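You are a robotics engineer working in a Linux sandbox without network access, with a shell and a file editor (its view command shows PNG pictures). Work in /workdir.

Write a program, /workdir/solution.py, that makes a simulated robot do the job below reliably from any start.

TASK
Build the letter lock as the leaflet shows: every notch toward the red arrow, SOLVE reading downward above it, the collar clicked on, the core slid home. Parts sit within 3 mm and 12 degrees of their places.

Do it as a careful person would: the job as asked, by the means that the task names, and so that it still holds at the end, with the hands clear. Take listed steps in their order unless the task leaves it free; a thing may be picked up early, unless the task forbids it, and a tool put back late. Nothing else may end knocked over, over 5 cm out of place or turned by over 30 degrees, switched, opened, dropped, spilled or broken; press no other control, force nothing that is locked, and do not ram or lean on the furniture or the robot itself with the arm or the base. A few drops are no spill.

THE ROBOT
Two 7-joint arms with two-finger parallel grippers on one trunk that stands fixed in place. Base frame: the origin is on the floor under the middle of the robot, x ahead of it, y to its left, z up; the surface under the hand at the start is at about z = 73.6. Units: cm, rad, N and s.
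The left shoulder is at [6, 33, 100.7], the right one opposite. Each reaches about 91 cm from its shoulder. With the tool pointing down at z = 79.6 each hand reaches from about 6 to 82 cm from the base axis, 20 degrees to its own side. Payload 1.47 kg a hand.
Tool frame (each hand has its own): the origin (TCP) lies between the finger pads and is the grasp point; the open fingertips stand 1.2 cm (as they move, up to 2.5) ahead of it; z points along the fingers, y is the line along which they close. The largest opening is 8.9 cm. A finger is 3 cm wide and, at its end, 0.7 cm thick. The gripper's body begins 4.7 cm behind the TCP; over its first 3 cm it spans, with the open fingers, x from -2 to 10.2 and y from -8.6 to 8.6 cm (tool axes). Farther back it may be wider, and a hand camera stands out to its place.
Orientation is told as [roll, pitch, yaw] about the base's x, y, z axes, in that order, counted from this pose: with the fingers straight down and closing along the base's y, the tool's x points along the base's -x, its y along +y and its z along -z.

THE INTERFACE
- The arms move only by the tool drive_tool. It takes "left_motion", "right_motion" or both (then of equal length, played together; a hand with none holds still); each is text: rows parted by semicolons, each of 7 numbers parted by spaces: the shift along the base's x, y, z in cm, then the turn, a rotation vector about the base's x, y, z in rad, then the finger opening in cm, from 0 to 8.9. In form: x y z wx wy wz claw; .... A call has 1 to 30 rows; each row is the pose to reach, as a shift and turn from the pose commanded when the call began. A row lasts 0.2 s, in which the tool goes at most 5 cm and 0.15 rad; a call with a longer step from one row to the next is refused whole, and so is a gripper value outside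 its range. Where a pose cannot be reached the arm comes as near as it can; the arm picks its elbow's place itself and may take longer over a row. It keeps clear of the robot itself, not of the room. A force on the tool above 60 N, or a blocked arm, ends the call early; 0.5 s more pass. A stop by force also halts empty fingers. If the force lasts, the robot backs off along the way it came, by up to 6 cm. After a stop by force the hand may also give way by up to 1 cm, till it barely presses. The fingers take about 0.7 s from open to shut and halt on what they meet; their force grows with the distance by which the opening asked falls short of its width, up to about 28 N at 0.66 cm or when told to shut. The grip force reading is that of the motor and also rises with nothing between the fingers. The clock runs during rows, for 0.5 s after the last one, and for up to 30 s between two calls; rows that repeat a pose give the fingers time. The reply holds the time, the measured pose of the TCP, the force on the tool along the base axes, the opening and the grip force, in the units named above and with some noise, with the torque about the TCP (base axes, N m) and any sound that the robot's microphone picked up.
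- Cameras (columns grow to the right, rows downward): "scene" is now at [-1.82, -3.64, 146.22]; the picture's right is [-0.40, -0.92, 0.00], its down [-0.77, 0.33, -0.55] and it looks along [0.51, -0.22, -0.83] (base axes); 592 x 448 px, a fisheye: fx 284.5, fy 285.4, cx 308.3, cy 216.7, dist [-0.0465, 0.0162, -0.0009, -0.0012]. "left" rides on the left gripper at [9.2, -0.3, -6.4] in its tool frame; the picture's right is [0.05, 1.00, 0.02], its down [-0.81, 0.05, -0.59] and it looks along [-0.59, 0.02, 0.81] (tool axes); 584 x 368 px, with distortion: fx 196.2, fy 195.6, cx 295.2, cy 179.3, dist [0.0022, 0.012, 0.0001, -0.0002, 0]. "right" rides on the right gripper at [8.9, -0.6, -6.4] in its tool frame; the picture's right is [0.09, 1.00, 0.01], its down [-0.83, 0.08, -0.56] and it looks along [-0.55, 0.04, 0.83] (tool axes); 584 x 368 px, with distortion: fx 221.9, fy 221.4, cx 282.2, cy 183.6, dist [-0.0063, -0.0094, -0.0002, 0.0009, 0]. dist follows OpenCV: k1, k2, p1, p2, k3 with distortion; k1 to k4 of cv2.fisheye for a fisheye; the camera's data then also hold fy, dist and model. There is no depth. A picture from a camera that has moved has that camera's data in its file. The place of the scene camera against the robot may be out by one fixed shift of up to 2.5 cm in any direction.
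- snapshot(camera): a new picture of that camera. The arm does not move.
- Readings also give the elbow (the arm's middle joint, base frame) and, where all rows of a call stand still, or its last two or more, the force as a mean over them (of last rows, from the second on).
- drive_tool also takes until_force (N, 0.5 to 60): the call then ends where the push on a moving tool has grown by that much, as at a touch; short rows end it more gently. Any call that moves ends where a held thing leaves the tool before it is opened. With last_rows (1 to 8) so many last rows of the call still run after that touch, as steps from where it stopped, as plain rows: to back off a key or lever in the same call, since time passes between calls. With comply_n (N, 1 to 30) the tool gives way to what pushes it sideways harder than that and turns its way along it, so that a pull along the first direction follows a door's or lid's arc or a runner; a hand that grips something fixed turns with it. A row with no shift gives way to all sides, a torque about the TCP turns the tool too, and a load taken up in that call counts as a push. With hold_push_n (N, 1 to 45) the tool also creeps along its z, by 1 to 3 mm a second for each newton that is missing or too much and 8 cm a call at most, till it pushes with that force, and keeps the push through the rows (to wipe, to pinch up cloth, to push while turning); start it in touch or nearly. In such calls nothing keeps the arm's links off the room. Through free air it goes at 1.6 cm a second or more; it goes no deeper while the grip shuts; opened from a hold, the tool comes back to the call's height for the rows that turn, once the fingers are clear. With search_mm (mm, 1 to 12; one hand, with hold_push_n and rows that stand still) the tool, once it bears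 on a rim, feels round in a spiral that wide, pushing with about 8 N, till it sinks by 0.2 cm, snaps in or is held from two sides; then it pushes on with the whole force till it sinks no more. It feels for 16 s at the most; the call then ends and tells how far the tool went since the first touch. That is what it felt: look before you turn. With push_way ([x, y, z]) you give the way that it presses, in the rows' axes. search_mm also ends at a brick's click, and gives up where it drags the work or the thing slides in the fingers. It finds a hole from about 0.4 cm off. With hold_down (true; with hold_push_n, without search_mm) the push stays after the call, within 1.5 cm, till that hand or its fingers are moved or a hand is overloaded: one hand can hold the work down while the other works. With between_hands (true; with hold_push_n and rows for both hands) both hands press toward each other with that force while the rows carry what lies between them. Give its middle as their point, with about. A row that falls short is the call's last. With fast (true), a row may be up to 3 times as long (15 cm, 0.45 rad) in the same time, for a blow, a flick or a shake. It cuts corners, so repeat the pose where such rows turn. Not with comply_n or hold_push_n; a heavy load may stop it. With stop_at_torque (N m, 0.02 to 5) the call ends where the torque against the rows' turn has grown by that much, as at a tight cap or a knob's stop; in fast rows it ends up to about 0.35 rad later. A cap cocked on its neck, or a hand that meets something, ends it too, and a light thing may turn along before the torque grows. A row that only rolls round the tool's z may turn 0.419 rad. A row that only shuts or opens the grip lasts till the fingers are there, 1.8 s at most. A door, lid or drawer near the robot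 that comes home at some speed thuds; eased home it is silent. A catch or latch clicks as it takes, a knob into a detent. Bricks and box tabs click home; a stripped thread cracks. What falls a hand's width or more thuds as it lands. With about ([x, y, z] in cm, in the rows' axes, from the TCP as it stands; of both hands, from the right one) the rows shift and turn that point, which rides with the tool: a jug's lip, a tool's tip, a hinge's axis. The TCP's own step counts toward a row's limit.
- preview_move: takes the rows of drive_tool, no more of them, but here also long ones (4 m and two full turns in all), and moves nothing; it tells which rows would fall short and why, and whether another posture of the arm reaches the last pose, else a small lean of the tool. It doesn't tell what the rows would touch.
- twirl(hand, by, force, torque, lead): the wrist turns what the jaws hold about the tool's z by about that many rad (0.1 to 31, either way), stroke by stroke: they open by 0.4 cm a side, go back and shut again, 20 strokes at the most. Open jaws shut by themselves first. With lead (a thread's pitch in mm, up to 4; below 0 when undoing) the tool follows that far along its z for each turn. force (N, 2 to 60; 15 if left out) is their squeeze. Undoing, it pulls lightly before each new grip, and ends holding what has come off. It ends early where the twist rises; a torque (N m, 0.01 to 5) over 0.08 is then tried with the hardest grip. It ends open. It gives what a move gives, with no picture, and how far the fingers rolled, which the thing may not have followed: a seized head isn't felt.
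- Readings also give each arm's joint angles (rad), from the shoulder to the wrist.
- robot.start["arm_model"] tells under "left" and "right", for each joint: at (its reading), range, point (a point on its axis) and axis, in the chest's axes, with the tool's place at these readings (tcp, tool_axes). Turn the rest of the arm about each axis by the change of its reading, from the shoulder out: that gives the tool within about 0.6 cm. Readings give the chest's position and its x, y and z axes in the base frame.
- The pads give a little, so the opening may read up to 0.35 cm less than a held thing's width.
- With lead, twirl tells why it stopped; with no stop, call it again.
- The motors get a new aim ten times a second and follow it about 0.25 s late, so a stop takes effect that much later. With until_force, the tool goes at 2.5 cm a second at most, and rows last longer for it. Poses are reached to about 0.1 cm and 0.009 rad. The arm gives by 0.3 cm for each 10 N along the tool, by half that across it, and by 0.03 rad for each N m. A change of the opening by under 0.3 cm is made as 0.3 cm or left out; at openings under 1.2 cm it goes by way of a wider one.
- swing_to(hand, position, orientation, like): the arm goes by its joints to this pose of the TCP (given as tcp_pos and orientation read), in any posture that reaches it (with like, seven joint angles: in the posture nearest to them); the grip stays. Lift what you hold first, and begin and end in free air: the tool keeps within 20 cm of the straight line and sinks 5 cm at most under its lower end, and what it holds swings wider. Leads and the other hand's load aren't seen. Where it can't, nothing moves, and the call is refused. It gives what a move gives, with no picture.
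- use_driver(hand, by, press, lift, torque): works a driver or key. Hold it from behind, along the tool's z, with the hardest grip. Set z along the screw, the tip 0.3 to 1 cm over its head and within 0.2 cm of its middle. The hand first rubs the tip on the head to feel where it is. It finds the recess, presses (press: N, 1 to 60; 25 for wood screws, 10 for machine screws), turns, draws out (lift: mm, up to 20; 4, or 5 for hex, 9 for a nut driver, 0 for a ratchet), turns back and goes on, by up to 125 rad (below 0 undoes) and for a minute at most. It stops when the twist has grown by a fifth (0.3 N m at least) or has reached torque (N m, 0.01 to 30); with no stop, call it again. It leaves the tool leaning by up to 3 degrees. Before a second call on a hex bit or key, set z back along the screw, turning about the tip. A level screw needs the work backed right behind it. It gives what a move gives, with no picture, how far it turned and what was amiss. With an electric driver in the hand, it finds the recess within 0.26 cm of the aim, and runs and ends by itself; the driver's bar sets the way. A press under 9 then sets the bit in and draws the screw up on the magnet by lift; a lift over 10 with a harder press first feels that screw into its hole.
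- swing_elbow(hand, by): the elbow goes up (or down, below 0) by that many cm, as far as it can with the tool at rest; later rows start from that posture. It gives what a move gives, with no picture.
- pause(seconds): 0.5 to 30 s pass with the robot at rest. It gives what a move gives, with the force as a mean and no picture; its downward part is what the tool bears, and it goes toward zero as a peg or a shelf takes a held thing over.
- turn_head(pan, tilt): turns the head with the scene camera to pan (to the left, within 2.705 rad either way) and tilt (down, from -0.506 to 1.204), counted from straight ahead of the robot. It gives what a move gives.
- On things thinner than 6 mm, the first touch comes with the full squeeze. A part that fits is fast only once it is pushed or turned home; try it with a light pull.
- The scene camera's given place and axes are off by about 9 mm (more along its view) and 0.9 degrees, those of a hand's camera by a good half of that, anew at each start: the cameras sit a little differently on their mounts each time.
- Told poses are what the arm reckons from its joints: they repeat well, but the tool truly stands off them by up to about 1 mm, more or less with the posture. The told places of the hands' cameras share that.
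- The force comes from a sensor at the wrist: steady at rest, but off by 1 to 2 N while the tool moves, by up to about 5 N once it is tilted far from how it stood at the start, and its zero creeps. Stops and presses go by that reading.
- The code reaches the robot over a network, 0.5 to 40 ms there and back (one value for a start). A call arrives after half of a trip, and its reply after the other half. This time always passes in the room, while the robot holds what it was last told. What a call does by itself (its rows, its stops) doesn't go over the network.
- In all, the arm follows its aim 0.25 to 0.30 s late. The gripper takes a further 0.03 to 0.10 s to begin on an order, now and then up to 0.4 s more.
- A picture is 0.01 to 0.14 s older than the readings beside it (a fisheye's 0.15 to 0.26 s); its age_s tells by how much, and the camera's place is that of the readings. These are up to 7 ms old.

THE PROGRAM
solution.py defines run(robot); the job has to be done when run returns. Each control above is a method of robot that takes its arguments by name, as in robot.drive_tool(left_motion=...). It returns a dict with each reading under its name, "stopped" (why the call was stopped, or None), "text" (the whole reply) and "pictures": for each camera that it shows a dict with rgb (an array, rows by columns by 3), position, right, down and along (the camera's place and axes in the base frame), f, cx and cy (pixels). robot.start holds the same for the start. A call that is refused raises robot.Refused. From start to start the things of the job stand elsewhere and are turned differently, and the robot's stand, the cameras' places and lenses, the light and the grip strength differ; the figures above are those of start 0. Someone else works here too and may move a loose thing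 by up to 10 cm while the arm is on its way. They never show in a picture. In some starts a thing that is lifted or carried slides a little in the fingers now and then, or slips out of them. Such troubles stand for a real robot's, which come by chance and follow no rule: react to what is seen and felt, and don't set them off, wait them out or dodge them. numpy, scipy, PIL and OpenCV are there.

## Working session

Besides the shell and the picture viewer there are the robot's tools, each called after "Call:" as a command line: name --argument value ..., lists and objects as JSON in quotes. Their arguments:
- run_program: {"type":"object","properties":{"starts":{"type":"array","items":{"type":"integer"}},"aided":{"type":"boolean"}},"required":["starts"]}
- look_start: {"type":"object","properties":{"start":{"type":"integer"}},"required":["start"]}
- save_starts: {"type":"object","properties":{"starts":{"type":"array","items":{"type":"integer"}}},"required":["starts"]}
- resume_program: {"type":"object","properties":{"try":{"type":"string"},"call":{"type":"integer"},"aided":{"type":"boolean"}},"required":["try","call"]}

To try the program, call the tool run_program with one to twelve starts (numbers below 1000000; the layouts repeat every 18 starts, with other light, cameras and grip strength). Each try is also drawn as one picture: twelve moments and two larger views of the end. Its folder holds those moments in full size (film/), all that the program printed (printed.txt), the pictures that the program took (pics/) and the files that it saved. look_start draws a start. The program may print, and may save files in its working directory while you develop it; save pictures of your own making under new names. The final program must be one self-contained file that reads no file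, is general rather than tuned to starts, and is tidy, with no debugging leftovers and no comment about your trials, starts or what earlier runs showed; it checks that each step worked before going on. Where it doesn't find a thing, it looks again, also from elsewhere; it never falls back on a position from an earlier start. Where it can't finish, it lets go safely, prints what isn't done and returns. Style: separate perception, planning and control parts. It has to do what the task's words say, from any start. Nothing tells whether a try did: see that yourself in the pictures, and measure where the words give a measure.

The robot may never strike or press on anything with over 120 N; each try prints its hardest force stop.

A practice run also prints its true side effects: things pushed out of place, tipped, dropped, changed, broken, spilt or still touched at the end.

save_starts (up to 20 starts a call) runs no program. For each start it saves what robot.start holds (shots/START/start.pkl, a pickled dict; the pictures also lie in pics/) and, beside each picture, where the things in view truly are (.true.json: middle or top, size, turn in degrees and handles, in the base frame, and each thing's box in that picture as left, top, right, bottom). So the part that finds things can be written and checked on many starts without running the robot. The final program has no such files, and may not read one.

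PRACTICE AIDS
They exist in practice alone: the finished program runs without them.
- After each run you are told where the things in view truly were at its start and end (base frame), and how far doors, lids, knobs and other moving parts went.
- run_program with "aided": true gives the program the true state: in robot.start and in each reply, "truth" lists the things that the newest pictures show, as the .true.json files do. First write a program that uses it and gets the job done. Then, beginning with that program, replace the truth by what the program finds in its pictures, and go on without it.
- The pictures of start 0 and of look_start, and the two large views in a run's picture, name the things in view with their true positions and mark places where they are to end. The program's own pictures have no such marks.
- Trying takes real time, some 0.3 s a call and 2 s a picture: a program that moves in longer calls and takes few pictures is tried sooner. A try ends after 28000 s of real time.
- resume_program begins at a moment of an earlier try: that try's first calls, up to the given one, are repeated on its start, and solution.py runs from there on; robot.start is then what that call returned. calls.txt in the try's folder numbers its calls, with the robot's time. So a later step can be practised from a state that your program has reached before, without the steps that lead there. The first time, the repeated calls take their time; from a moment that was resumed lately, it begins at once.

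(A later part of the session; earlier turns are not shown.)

```bash
cd /workdir && awk -F'[][]' '$2>=100 && $2<=206' runs/024_start113/log.txt | grep -v "letters\|stand" | cut -c1-130; awk -F'[][]' '$2>=262 && $2<=300' runs/024_start113/log.txt | grep -v "letters\|stand" | cut -c1-130; echo; awk -F'[][]' '$2>=547 && $2<=625' runs/024_start116/log.txt | cut -c1-150; SZ=440 python3 dev/shots.py 024_start113 122 127 160 203
```

```text
[101]   held [-0.046 -0.029 -0.047 -0.001  0.002  0.003] 0.558
[105]  fed [ 0.047 -0.011  3.383] m 10.271 s 3.434 [ 0.031 -0.007] 0.000 [-0.4  0.1 -0.9]
[111]   placed [-0.033 -0.057 -0.017  0.008 -0.02   0.045] 0.512 0.520 [-0.034 -0.049 -0.038  0.015 -0.017  0.039]
[111] ring E right letter ring [ 49.64  -36.714  75.426] tilt 0.000 grip [-0.524  0.54 ] 1.300
[117]   seen [-0.038 -0.043  0.016 -0.     0.001 -1.047] 0.649
[117] ring E right letter ring [ 49.694 -36.735  75.441] tilt 0.001 grip [2.618 0.54 ] 1.300
[123]   seen [ 0.109 -0.013  0.008  0.    -0.001  0.002] 0.631
[126]   gap 0.018 force [0.2 0.  0. ] grip 26.900
[130]   held [ 0.104 -0.152 -0.    -0.013 -0.02  -0.01 ] 0.448
[134]   held [-0.002 -0.008 -0.018  0.011  0.001 -0.005] 0.486
[134]   tumbler [ 0.023  0.041  0.094  0.     0.    -0.005] 0.606
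[138]   held [ 0.05  -0.008  0.002 -0.004 -0.    -0.003] 0.457
[138]   tumbler [-0.009  0.162  0.079  0.     0.001 -0.013] 0.416
[140]  CAUGHT [0.08  0.023 1.235] m 1.128 s 0.000 [0. 0.] 0.000 [-0.2 -0.4  0.3]
[143]   held [-0.022  0.003  0.003 -0.001  0.001 -0.001] 0.456
[143]   tumbler [-0.016  0.133  0.099 -0.001  0.    -0.016] 0.431
[145]  CAUGHT [0.074 0.032 1.23 ] m 1.128 s 0.000 [0.08  0.023] 0.000 [ 0.  -0.6  0.6]
[148]   held [ 0.014 -0.025 -0.002 -0.002 -0.003 -0.001] 0.462
[148]   tumbler [ 0.009  0.1    0.11  -0.    -0.    -0.01 ] 0.423
[150]  CAUGHT [0.05  0.03  1.196] m 1.128 s 0.000 [0.154 0.054] 0.020 [-0.1 -0.5  0.5]
[153]   held [ 0.022 -0.009  0.031 -0.001 -0.001  0.003] 0.446
[153]   tumbler [-0.016  0.122  0.093  0.     0.001 -0.017] 0.447
[155]  CAUGHT [0.068 0.01  1.268] m 1.128 s 0.000 [0.103 0.14 ] -0.020 [-0.1 -0.5  0.8]
[158]   held [-0.044  0.026 -0.055  0.002  0.001 -0.003] 0.457
[158]   tumbler [-0.012  0.163  0.072  0.001 -0.    -0.017] 0.459
[160]  CAUGHT [0.075 0.057 1.232] m 1.128 s 0.000 [0.17 0.15] 0.000 [ 0.1 -0.5  1.1]
[163]   held [ 0.034  0.004  0.023 -0.001 -0.003  0.002] 0.456
[163]   tumbler [ 0.032  0.117  0.106 -0.     0.001 -0.024] 0.454
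[165]  CAUGHT [ 0.084 -0.015  1.201] m 1.128 s 0.000 [0.245 0.207] 0.040 [ 0.  -0.5  1.2]
[168]   held [-0.029  0.02  -0.035  0.004  0.001 -0.   ] 0.450
[168]   tumbler [ 0.027  0.13   0.083  0.     0.    -0.018] 0.412
[170]  CAUGHT [0.101 0.04  1.198] m 1.128 s 0.000 [0.3   0.192] -0.040 [-0.2 -0.5  0.7]
[173]   held [ 0.081 -0.057  0.017 -0.025 -0.045  0.001] 0.467
[173]   tumbler [ 0.048  0.093  0.11  -0.    -0.    -0.019] 0.432
[175]  CAUGHT [0.1   0.034 1.201] m 1.128 s 0.000 [0.3   0.232] 0.000 [-0.2 -0.4  0.8]
[178]   held [ 0.224 -0.284  0.038 -0.012 -0.015  0.038] 0.439
[178]   tumbler [-0.04   0.125  0.102 -0.     0.001 -0.019] 0.421
[180]  CAUGHT [0.037 0.027 1.287] m 1.128 s 0.013 [0.3   0.266] 0.020 [-0.2 -0.6  1. ]
[183]   held [ 0.008 -0.029  0.008  0.006 -0.002  0.01 ] 0.430
[183]   tumbler [-0.007  0.111  0.102 -0.     0.001 -0.008] 0.409
[185]  CAUGHT [0.058 0.027 1.308] m 1.128 s 0.039 [0.347 0.178] -0.020 [-0.4 -0.8  1.3]
[188]   held [ 0.054 -0.057 -0.225 -0.038 -0.075  0.001] 0.422
[188]   tumbler [ 0.032  0.132  0.102 -0.001 -0.001 -0.017] 0.424
[190]  CAUGHT [ 0.059 -0.044  1.294] m 1.128 s 0.194 [0.3   0.205] 0.000 [ 0.  -0.9  1.3]
[193]   held [-0.228  0.299  0.012 -0.014  0.016 -0.046] 0.430
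[193]   tumbler [-0.039  0.142  0.098  0.     0.001 -0.02 ] 0.462
[195]  CAUGHT [0.041 0.043 1.248] m 1.128 s 0.117 [0.3   0.161] 0.040 [ 0.  -0.8  1.1]
[198]   held [-0.145  0.145  0.204  0.054  0.082 -0.008] 0.458
[198]   tumbler [-0.025  0.048  0.121  0.001  0.001 -0.038] 0.478
[200]  CAUGHT [0.077 0.031 1.16 ] m 1.128 s 0.000 [0.385 0.214] -0.040 [-0.1 -0.7  1. ]
[203]   held [ 0.068 -0.062  0.036  0.005 -0.005  0.014] 0.446
[203]   tumbler [ 0.03   0.128  0.107  0.     0.001 -0.011] 0.404
[205]  CAUGHT [0.052 0.056 1.207] m 1.128 s 0.008 [0.3   0.244] 0.000 [-0.3 -0.6  0.6]
[206] TROUBLE ring E the letter ring does not go down to its seat
[264]   seen [-0.04   0.041  0.016 -0.    -0.     0.006] 0.643
[267]   gap 0.018 force [-0.4  0.7  0. ] grip 26.900
[271]   held [-0.075  0.015  0.026  0.003  0.012 -0.003] 0.596
[275]   held [-0.015  0.011  0.015 -0.004  0.006 -0.   ] 0.557
[275]   tumbler [-0.017  0.041  0.03  -0.    -0.    -0.01 ] 0.590
[279]   held [-0.05  -0.001 -0.     0.004  0.    -0.002] 0.476
[279]   tumbler [ 0.004 -0.006  0.088 -0.001  0.    -0.007] 0.477
[282]  fed [0.063 0.016 0.051] m 1.128 s 0.000 [0. 0.] 0.000 [-0.7  0.8  0.5]
[289]   placed [-0.008 -0.055  0.193  0.     0.001  0.004] 0.580 0.585 [ 0.008 -0.065  0.189 -0.003 -0.008  0.003]
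[289] spacer 2 right spacer [37.542  3.095 75.405] tilt 0.001 grip [ 1.047 -0.   ] 1.300
[295]   seen [ 0.077 -0.061  0.015  0.001 -0.    -0.002] 0.679
[298]   gap 0.025 force [-0.4  0.4  0.3] grip 21.400

[547]  pressed 34 [ 0.161  0.155 -0.703] [-9.9 -3.6 30.7]
[548] TROUBLE collar the right hand did not arrive (stopped in row 5 (right hand): the held thing left the tool; the commanded pose is now the measure
[592]   stand [62.964 -9.427] [-0.015  0.087] -0.006 0.505
[592] survey 2 of 2 [62.964 -9.427 74.603] 0.987
[595]   stand [62.981 -9.541] [ 0.017 -0.113] 0.006 0.503
[595]   placed [-0.021  0.019 -0.059 -0.005  0.018  0.02 ] 0.498 0.498 [-0.021  0.02  -0.056 -0.003  0.019  0.02 ]
[597] core right core [ 49.438 -12.739  74.587] tilt 0.000 grip [-1.833 -0.   ] 1.300
[603]   seen [-0.021  0.024 -0.001  0.     0.    -0.042] 0.450
[606]   gap 0.022 force [-0.3 -0.8  0.2] grip 21.700
[612]   held [ 0.068  0.121  0.032  0.01  -0.007 -0.019] 0.406
[612]   stand [62.99  -9.516] [0.009 0.025] -0.000 0.531
[615]   held [-0.035 -0.025  0.044 -0.001  0.003  0.004] 0.407
[615]   stand [63.011 -9.498] [0.021 0.018] 0.005 0.517
[618]  CAUGHT [0.02  0.04  8.681] m 11.118 s 0.000 [0. 0.] 0.000 [-0.5 -1.1  0.6]
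[621]   held [ 0.074  0.024 -0.049  0.004 -0.005 -0.003] 0.418
[621]   stand [63.027 -9.494] [0.017 0.004] -0.003 0.533
[623]  CAUGHT [ 0.03  -0.005  6.661] m 11.118 s 0.000 [0. 0.] 0.000 [-0.4 -0.9  0.4]
```

```bash
cd /workdir && wc -l src/* && ls bak runs | tail -40
```

```text
  122 src/00_head.py
  137 src/10_shapes.py
  250 src/20_pic.py
  142 src/25_plan_view.py
  184 src/27_find.py
   61 src/28_letters.py
  206 src/30_bench.py
   67 src/40_kin.py
   56 src/45_room.py
  288 src/50_planner.py
  144 src/60_control.py
  295 src/70_job.py
 1952 total
016_start2
016_start3
016_start5
016_start9
017_start2
017_start3
017_start5
017_start9
018_start0
018_start11
018_start13
018_start4
018_start6
018_start7
019_start20
019_start21
019_start22
019_start24
020_start21
021_start21
022_start10
022_start12
022_start7
022_start9
023_start11
023_start16
023_start2
023_start5
024_start108
024_start109
024_start113
024_start115
024_start116
024_start117
024_start118
024_start120
024_start121
024_start122
024_start123
024_start125
```

```bash
cd /workdir && cat src/00_head.py src/10_shapes.py src/20_pic.py
```

```text
"""Builds the letter lock: five layers of spacer, tumbler and letter ring, then collar and core.

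Perception fits edge models of the parts to the pictures of the hand cameras, planning picks
hands, grips and viewpoints that are in reach and clear of everything, control moves the arms,
and the job ties them together and checks every step.  Units: cm, rad, N.
"""
from dataclasses import dataclass, field, replace
from itertools import cycle, islice, product

import cv2
import numpy as np
from scipy.spatial.transform import Rotation

WORD = "SOLVE"
HANDS = ("left", "right")
SIDE = {"left": 1, "right": -1}
OTHER = {"left": "right", "right": "left"}
UP = np.array([0.0, 0.0, 1.0])
SIXTH = np.pi / 3
WIDE_OPEN = 8.9
CAMERA_PLACE = np.array([8.9, 0.0, -6.2])  # roughly, in the tool's frame
ROUGH_LEVEL = 75.4  # of the board, until the hand cameras have measured it
SEEN, SURE = 0.3, 0.45  # the shares of its edges that show when a thing is found, or beyond doubt


class Trouble(Exception):
    """A step did not work out."""


# ======================================================================================
# Geometry
# ======================================================================================

def turn(vector):
    return Rotation.from_rotvec(vector).as_matrix()


def about_z(angle):
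    return turn([0.0, 0.0, angle])


def heading(angle):
    return np.array([np.cos(angle), np.sin(angle), 0.0])


def wrap(angle, period=2 * np.pi):
    return (angle + period / 2) % period - period / 2


def unit(vectors):
    return vectors / np.maximum(np.linalg.norm(vectors, axis=-1, keepdims=True), 1e-9)


class Pose:
    """A rigid placement: the origin p and the axes R (as columns)."""

    def __init__(self, p=(0, 0, 0), R=None):
        self.p = np.array(p, float)
        self.R = np.eye(3) if R is None else R

    def __matmul__(self, other):
        return Pose(self.outward(other.p), self.R @ other.R)

    def inverse(self):
        return Pose(-self.p @ self.R, self.R.T)

    def outward(self, points):
        return np.asarray(points) @ self.R.T + self.p

    def inward(self, points):
        return (np.asarray(points) - self.p) @ self.R

    def shifted(self, shift):
        return Pose(self.p + shift, self.R)

    def raised(self, height):
        return self.shifted(height * UP)

    def spun(self, angle):
        return Pose(self.p, self.R @ about_z(angle))

    def nudged(self, twist):
        """This pose after a small shift and turn, both given in its own axes."""
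        return self @ Pose(twist[:3], turn(twist[3:]))

    def angle_to(self, other):
        return Rotation.from_matrix(self.R.T @ other.R).magnitude()

    def distance_to(self, other):
        return np.linalg.norm(self.p - other.p)

    @property
    def twist(self):
        return np.r_[self.p, Rotation.from_matrix(self.R).as_rotvec()]

    @property
    def yaw(self):
        return np.arctan2(self.R[1, 0] - self.R[0, 1], self.R[0, 0] + self.R[1, 1])

    @property
    def tilt(self):
        return np.arccos(np.clip(self.R[2, 2], -1, 1))


FINGERS_DOWN = np.diag([-1.0, 1.0, -1.0])


def tool_axes(yaw, lean=0.0, roll=0.0):
    """The tool's axes.  The camera looks toward yaw; a lean above 0 lowers the camera."""
    return Rotation.from_euler("xyz", [roll, -lean, yaw]).as_matrix() @ FINGERS_DOWN


def tool_angles(axes):
    roll, pitch, yaw = Rotation.from_matrix(axes @ FINGERS_DOWN).as_euler("xyz")
    return np.array([yaw, -pitch, roll])


def tool_pose(reading, hand):
    roll, pitch, yaw = reading[f"{hand}_orientation"]
    return Pose(reading[f"{hand}_tcp_pos"], tool_axes(yaw, -pitch, roll))


# ======================================================================================
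# Shapes.  Each stands on its origin, with x toward its notch or mark; one factor, found
# from the pictures, scales the whole kit.
# ======================================================================================

class Prism:
    """An outline (counterclockwise) with holes (clockwise), drawn out along z."""

    CELL = 0.025

    def __init__(self, outlines, bottom, top, spacing=0.2):
        self.outlines, self.bottom, self.top, self.spacing = outlines, bottom, top, spacing
        corners = np.vstack(outlines)
        self.low, self.high = np.r_[corners.min(0), bottom], np.r_[corners.max(0), top]
        self.cell = max(self.CELL, np.ptp(corners, axis=0).max() / 400)
        self.solid = np.zeros((np.ptp(corners, axis=0) / self.cell + 2).astype(int)[::-1], np.uint8)
        cv2.fillPoly(self.solid, [np.rint((o - self.low[:2]) / self.cell).astype(np.int32)
                                  for o in outlines], 1)

    def edges(self):
        """Rows of point, tangent (as long as its piece of edge), both face normals, roundness."""
        def spots(length):
            count = max(1, round(length / self.spacing))
            return [((i + 0.5) / count, 1 / count) for i in range(count)]

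        rows, height = [], self.top - self.bottom
        for outline in self.outlines:
            corners = np.c_[outline, np.full(len(outline), self.bottom)]
            sides = np.roll(corners, -1, 0) - corners
            normals = unit(np.cross(sides, UP))
            for corner, side, normal, before in zip(corners, sides, normals, np.roll(normals, 1, 0)):
                for at, share in spots(np.linalg.norm(side)):
                    rows.append([*(corner + at * side + height * UP), *(share * side), *normal, *UP, 0])
                    if height:
                        rows.append([*(corner + at * side), *(share * side), *normal, *-UP, 0])
                for at, share in spots(height) if height else ():
                    rows.append([*(corner + at * height * UP), *(share * height * UP),
                                 *normal, *before, normal @ before > 0.95])
        return rows

    def hides(self, points, eye):
        """Which of the points cannot be seen from the eye because of this prism."""
        rays = unit(eye - points) + 1e-9
        ends = np.stack([(self.low - points) / rays, (self.high - points) / rays])
        enter = np.maximum(ends.min(0).max(1), 0.12)
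        leave = np.minimum(ends.max(0).min(1), np.linalg.norm(eye - points, axis=1))
        hidden = enter < leave
        if hidden.any():
            along = np.linspace(enter[hidden], leave[hidden], 24)[..., None]
            cells = np.rint((points[hidden] + along * rays[hidden] - self.low) / self.cell).astype(int)
            hidden[hidden] = self.solid[cells[..., 1], cells[..., 0]].any(0)
        return hidden


class Shape:
    """A rigid thing made of prisms, with points sampled along its edges."""

    def __init__(self, name, prisms, sides=0):
        self.name, self.prisms, self.sides = name, prisms, sides
        self.height = max(prism.top for prism in prisms)
        self.radius = max(np.linalg.norm(np.vstack(p.outlines), axis=1).max() for p in prisms)
        self.width = 2 * max(prism.high[0] if sides else prism.high[1] for prism in prisms)
        tables = [np.array(prism.edges(), float) for prism in prisms]
        table = np.vstack(tables)
        self.points, self.tangents = table[:, 0:3], table[:, 3:6]
        self.faces, self.round = table[:, 6:12].reshape(-1, 2, 3), table[:, 12] > 0
        self.owner = np.repeat(np.arange(len(prisms)), [len(t) for t in tables])

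    def visible(self, eye):
        """The indices of the edge points that show from the eye (given in the shape's frame)."""
        facing = (np.einsum("nfk,nk->nf", self.faces, eye - self.points) > 0).sum(1)
        shown = np.flatnonzero(np.where(self.round, facing == 1, facing > 0))
        for i, prism in enumerate(self.prisms):
            grazing = self.round[shown] & (self.owner[shown] == i)
            lift = np.where(grazing, 0.05, 0.02)[:, None] * unit(self.faces[shown].sum(1))
            shown = shown[~prism.hides(self.points[shown] + lift, eye)]
        return shown


def arc(radius, first, last):
    angles = np.radians(np.linspace(first, last, int(abs(last - first) / 7.5) + 2))
    return radius * np.c_[np.cos(angles), np.sin(angles)]


def circle(radius):
    return arc(radius, 0, 360)[:-1]


def hexagon(across):
    angles = SIXTH * (np.arange(6) + 0.5)
    return across / np.sqrt(3) * np.c_[np.cos(angles), np.sin(angles)]


def rectangle(x0, x1, y0, y1):
    return np.array([[x0, y0], [x1, y0], [x1, y1], [x0, y1]], float)


def arrow(tip, foot, half_width, level):
    return Prism([np.array([[tip, 0], [foot, half_width], [foot, -half_width]])], level, level)


def bore(keyed):
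    """The hole of a part that goes on the post: a notch in front and maybe a key behind."""
    back = [arc(1.565, 15, 164), arc(1.265, 164, 196), arc(1.565, 196, 345)] if keyed else [arc(1.57, 15, 345)]
    return np.vstack([arc(2.04, -15, 15), *back])[::-1]


def split_tube(outer, inner, front, back):
    half = np.vstack([arc(outer, front, 180 - back), arc(inner, 180 - back, front)])
    return [half, half[::-1] * [1, -1]]


BASE_TOP, FLANGE_TOP, COLLAR_LEVEL, POST_TOP, LAYER = 2.2, 3.4, 13.62, 14.66, 2.0
POST_RADIUS, SHAFT_RADIUS, SHAFT = 1.5, 1.115, 11.4
BOARD_HALF, BOARD_HEIGHT = np.array([17.0, 42.05]), 1.4
CUP_PLACE = np.array([10.0, -10.5, 0.0])  # the cup that is part of the board

STAND = Shape("stand", [Prism([rectangle(-5.93, 5.93, -6.43, 6.43)], 0.04, 2.03, 0.4),
                        Prism([rectangle(-5.76, 5.76, -6.26, 6.26)], BASE_TOP, BASE_TOP, 0.4),
                        arrow(3.2, 5.6, 1.14, BASE_TOP),
                        Prism([circle(3.07)], BASE_TOP, FLANGE_TOP - 0.06),
                        Prism(split_tube(POST_RADIUS, 1.21, 14, 22.5), FLANGE_TOP, POST_TOP, 0.3)])
POST = Shape("post", STAND.prisms[2:])
SPACER = Shape("spacer", [Prism([circle(2.7), bore(True)], 0, 0.79)])
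TUMBLER = Shape("tumbler", [Prism([hexagon(4.58), bore(False)], 0, 1.15)], sides=6)
RING = Shape("letter ring", [Prism([hexagon(5.69), hexagon(4.72)[::-1]], 0, 1.12)], sides=6)
COLLAR = Shape("collar", [Prism([circle(2.7), bore(True)], 0, 1.2), arrow(2.62, 2.12, 0.33, 1.2)])
CORE = Shape("core", [Prism([circle(SHAFT_RADIUS)], 0, SHAFT, 0.3), Prism([circle(1.59)], SHAFT, 13.08),
                      arrow(1.3, -0.2, 0.6, 13.18),
                      *(Prism([rectangle(1.0, 1.85, -0.21, 0.21)], 0.35 + z, 0.75 + z, 0.4)
                        for z in LAYER * np.arange(len(WORD)))])
CORE_HEAD = Shape("core head", CORE.prisms[1:3])
BOX_RIM = Shape("box", [Prism([rectangle(-14.3, 14.3, -8.4, 8.4)], 0, 0, 0.3)])
BOARD = Shape("board", [Prism([rectangle(-17.0, 17.0, -42.05, 42.05)], -BOARD_HEIGHT, 0, 0.7),
                        Prism([rectangle(-16.42, 16.42, -41.48, 41.48)], 0, 0, 0.7)])


@dataclass(eq=False)
class Body:
    """A shape at a place.  A flat part's z points up even when it lies upside down."""

    shape: Shape
    pose: Pose
    scale: float
    upside_down: bool = False

    @property
    def height(self):
        return self.shape.height * self.scale

    @property
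    def width(self):
        return self.shape.width * self.scale

    @property
    def top(self):
        return self.pose.outward(self.height * UP)

    def at(self, pose):
        return replace(self, pose=pose)

    def outward(self, points):
        return self.pose.outward(np.asarray(points) * self.scale)

    def inward(self, points):
        return self.pose.inward(points) / self.scale

    def hides(self, points, eye):
        points, eye = self.inward(points), self.inward(eye)
        return np.any([prism.hides(points, eye) for prism in self.shape.prisms], axis=0)


def finger_reach(gap):
    """How far the fingertips stand ahead of the TCP at this opening."""
    return np.interp(gap, [0, 2, 3, 4, 5, 6, 7, 8, 8.9],
                     [2.4, 2.45, 2.42, 2.33, 2.19, 2.01, 1.78, 1.48, 1.17])


# ======================================================================================
# Perception: pictures and model fitting
# ======================================================================================

def sample(image, pixels):
    """The image's values at these (column, row) places; zero outside it."""
    flat = np.asarray(pixels, np.float32).reshape(-1, 2)
    padded = np.pad(flat, ((0, 1024 - len(flat) % 1024), (0, 0))).reshape(-1, 1024, 2)
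    values = cv2.remap(image, padded, None, cv2.INTER_LINEAR).reshape(-1, image.shape[2])
    return values[:len(flat)].reshape(*np.shape(pixels)[:-1], image.shape[2])


def edge_maps(image, blur, grain):
    """Edge direction (as a doubled angle) and strength: raw, and relative to nearby edges."""
    smooth = cv2.GaussianBlur(image, (0, 0), blur)
    dx, dy = (cv2.Scharr(smooth, cv2.CV_32F, *d, scale=1 / 32) for d in ((1, 0), (0, 1)))
    total = np.ones((1, 3), np.float32)
    xx, yy, xy = (cv2.transform(v, total) for v in (dx * dx, dy * dy, dx * dy))
    raw = np.dstack([xx - yy, 2 * xy])
    nearby = cv2.dilate(xx + yy, np.ones((2 * round(1.5 * blur) + 1,) * 2, np.uint8))
    floor = grain * (1 + cv2.transform(smooth, total) / 250)
    return raw, raw / (nearby + floor ** 2)[..., None]


def doubled(normals):
    x, y = normals[..., 0], normals[..., 1]
    return np.stack([x * x - y * y, 2 * x * y], -1)


class Picture:
    """One picture with its camera.  mounts holds each camera's correction to its told place."""

    def __init__(self, reading, camera, mounts):
        data = reading["pictures"][camera]
        self.camera, self.mounts = camera, mounts
        self.rgb = np.asarray(data["rgb"], np.float32)
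        left, _, right = np.linalg.svd(np.c_[data["right"], data["down"], data["along"]])
        self.told = Pose(data["position"], left @ right)
        self.focal = np.array([data["f"], data.get("fy", data["f"])])
        self.centre = np.array([data["cx"], data["cy"]])
        self.lens = np.asarray(data.get("dist", np.zeros(5)), float)
        self.fisheye = data.get("model") == "fisheye"
        self.hands = [(tool_pose(reading, hand), reading[f"{hand}_finger_gap"]) for hand in HANDS]
        self._edges = None

    @property
    def pose(self):
        return self.told @ self.mounts[self.camera]

    def project(self, points, pose=None):
        local = (pose or self.pose).inward(points)
        xy = local[..., :2] / np.maximum(local[..., 2:], 1e-3)
        r2, k = (xy ** 2).sum(-1, keepdims=True) + 1e-12, self.lens
        if self.fisheye:
            a2 = np.arctan(np.sqrt(r2)) ** 2
            xy = xy * np.sqrt(a2 / r2) * (1 + a2 * (k[0] + a2 * (k[1] + a2 * (k[2] + a2 * k[3]))))
        else:
            r2, skew = np.minimum(r2, 6.0), k[[3, 2]]
            slant = np.clip(xy @ skew, -0.01, 0.01)[..., None]
            xy = xy * (1 + r2 * (k[0] + r2 * (k[1] + r2 * k[4])) + 2 * slant) + r2 * skew
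        return xy * self.focal + self.centre

    def shows(self, points):
        """Which points lie in the frame and are not behind a gripper."""
        pixels = self.project(points)
        shown = np.all((pixels > 3) & (pixels < np.array(self.rgb.shape[1::-1]) - 4), -1)
        for tool, gap in self.hands:
            eye, tip = tool.inward(self.pose.p), finger_reach(gap)
            rays = tool.inward(points) - eye + 1e-9
            blocks = [([-2.2, -8.6, -16.0], [2.2, 8.6, -4.5])]
            for side in (1, -1):
                blocks += [([-1.6, side * (gap / 2 + 0.02), -4.5], [1.6, side * (gap / 2 + 0.8), tip + 0.05]),
                           ([-1.6, side * (gap / 2 + 0.8), -4.5], [1.6, side * (gap / 2 + 2.4), tip - 4])]
            for block in blocks:
                first, second = (np.array(block) - eye)[:, None] / rays.reshape(-1, 3)
                enter, leave = np.minimum(first, second).max(1), np.maximum(first, second).min(1)
                shown &= ~((enter < leave) & (leave > 0) & (enter < 1)).reshape(shown.shape)
        return shown

    def colours(self, points):
        return sample(self.rgb, self.project(points))

    def edges_across(self, pixels, normals, raw=False):
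        """How well an edge with the given normal shows at each place (about 1 at the most)."""
        if self._edges is None:
            fine = cv2.resize(self.rgb, None, fx=2, fy=2, interpolation=cv2.INTER_LANCZOS4)
            self._edges = edge_maps(fine, 1.2, 1.3)
        return (sample(self._edges[0 if raw else 1], 2 * pixels + 0.5) * doubled(normals)).sum(-1)


class Outline:
    """The edges of a body that one picture should show, and how they move with the body."""

    def __init__(self, body, picture, around=()):
        eye, shape = picture.pose.p, body.shape
        shown = shape.visible(body.inward(eye))
        shown = shown[picture.shows(body.outward(shape.points[shown]))]
        for other in around:
            shown = shown[~other.hides(body.outward(shape.points[shown]), eye)]
        self.picture, self.model = picture, shape.points[shown]
        points = body.outward(self.model)
        self.pixels, *beside = picture.project(points + 0.01 * np.eye(4, 3, -1)[:, None])
        along = picture.project(body.outward(self.model + 0.1 * shape.tangents[shown])) - self.pixels
        self.normals = unit(along[:, ::-1] * [1, -1])
        self.weights = np.minimum(10 * np.linalg.norm(along, axis=1), 3.0) / 3
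        self.points, self.pull = points, (100 * (beside - self.pixels) * self.normals).sum(-1).T
        self.rates = self.rates_about(body.pose)

    def rates_about(self, frame):
        """Pixels moved across each edge per unit of the body's shift, turn and growth in this frame."""
        arm, along = frame.inward(self.points), self.pull @ frame.R
        return np.c_[along, np.cross(arm, along), (arm * along).sum(1)]

    def profiles(self, offsets, raw=False):
        places = self.pixels[:, None] + offsets[:, None] * self.normals[:, None]
        return self.picture.edges_across(places, self.normals[:, None], raw)

    def evidence(self):
        return self.picture.edges_across(self.pixels, self.normals)

    def match(self, reach):
        """How far across each model edge the picture's edge lies, and how sure that is."""
        offsets = np.arange(-2 * reach - 1, 2 * reach + 1.01, 0.5)
        strength, clear = self.profiles(offsets, raw=True), self.profiles(offsets)
        before, here, after = strength[:, :-2], strength[:, 1:-1], strength[:, 2:]
        quality = ((here > before) & (here >= after)) * np.maximum(clear[:, 1:-1], 0)
        rows = np.arange(len(quality))
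        best = np.argmax(quality * np.exp(-0.5 * (offsets[1:-1] / reach) ** 2), axis=1)
        before, here, after = before[rows, best], here[rows, best], after[rows, best]
        fine = np.clip((after - before) / np.maximum(2 * here - before - after, 1e-6), -1, 1) / 4
        return offsets[best + 1] + fine, self.weights * quality[rows, best]


def evidence(body, pictures, around=()):
    """How much of the body's edges the pictures bear out, and how much they should show."""
    outlines = [Outline(body, picture, around) for picture in pictures]
    return sum(o.evidence() @ o.weights for o in outlines), sum(o.weights.sum() for o in outlines)


def support(body, pictures, around=()):
    """The share of the body's visible edges that the pictures bear out."""
    found, expected = evidence(body, pictures, around)
    return found / (expected + 2)


def merit(body, pictures, around=()):
    """Like support, but a pose gains nothing by hiding edges."""
    found, expected = evidence(body, pictures, around)
    return found - 0.15 * expected


def changed(body, step):
    return replace(body, pose=body.pose.nudged(step[:6]), scale=body.scale * (1 + step[6]))


def play(across, up=0.0, tilt=0.0, spin=0.0, growth=0.0):
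    """How far a fit may move a body, in the body's own axes."""
    return np.array([across, across, up, tilt, tilt, spin, growth])


def search(body, pictures, freedom, around=()):
    """Moves the body, within its freedom, to where most of its edges are borne out."""
    chance = np.random.default_rng(0)
    offsets = np.arange(-14, 14.01, 0.5)
    for spread in (0.6, 0.25):
        outlines = [Outline(body, picture, around) for picture in pictures]
        rates = np.vstack([o.rates for o in outlines]) * freedom
        if len(rates) < 10:
            break
        table = np.vstack([np.maximum(o.profiles(offsets), -0.2) * o.weights[:, None] for o in outlines])
        some = chance.permutation(len(rates))[:300]
        rates, table = rates[some], table[some].astype(np.float32)
        best, cloud = np.zeros(7), spread ** 2 * np.eye(7)
        for blur in (3.0, 2.0, 1.0, 0.5):
            soft = np.pad(cv2.GaussianBlur(table, (13, 1), blur), ((0, 0), (1, 1)))
            steps = np.vstack([np.zeros(7), best, chance.multivariate_normal(best, cloud, 500)])
            cells = np.clip(np.rint(2 * steps @ rates.T) + soft.shape[1] // 2, 0, soft.shape[1] - 1)
            score = soft[np.arange(len(rates)), cells.astype(int)].sum(1)
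            order = np.argsort(-score * np.exp(-0.02 * (steps ** 2).sum(1)))
            best, cloud = steps[order[0]], np.cov(steps[order[:25]].T) + 1e-4 * np.eye(7)
        body = changed(body, best * freedom)
    return body


def robust_step(rates, gaps, sure, reach, moved):
    """The step that best closes the gaps, heedless of outliers and loath to stray far."""
    step = np.zeros(len(moved))
    for _ in range(4):
        weighted = rates.T * sure / (1 + ((gaps - rates @ step) / (0.7 * reach)) ** 2) ** 2
        step = np.linalg.solve(weighted @ rates + np.eye(len(moved)), weighted @ gaps - moved)
    return step


def refine(body, pictures, freedom, around=()):
    """Settles the body on the nearest edges, to a fraction of a pixel."""
    moved = np.zeros(7)
    for reach in (1.5, 1.0, 0.7):
        outlines = [Outline(body, picture, around) for picture in pictures]
        rates = np.vstack([o.rates for o in outlines]) * freedom
        step = robust_step(rates, *np.hstack([o.match(reach) for o in outlines]), reach, moved)
        moved += step
        body = changed(body, step * freedom)
    return body


def fit(body, pictures, freedom, around=()):
    return refine(search(body, pictures, freedom, around), pictures, freedom, around)
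```

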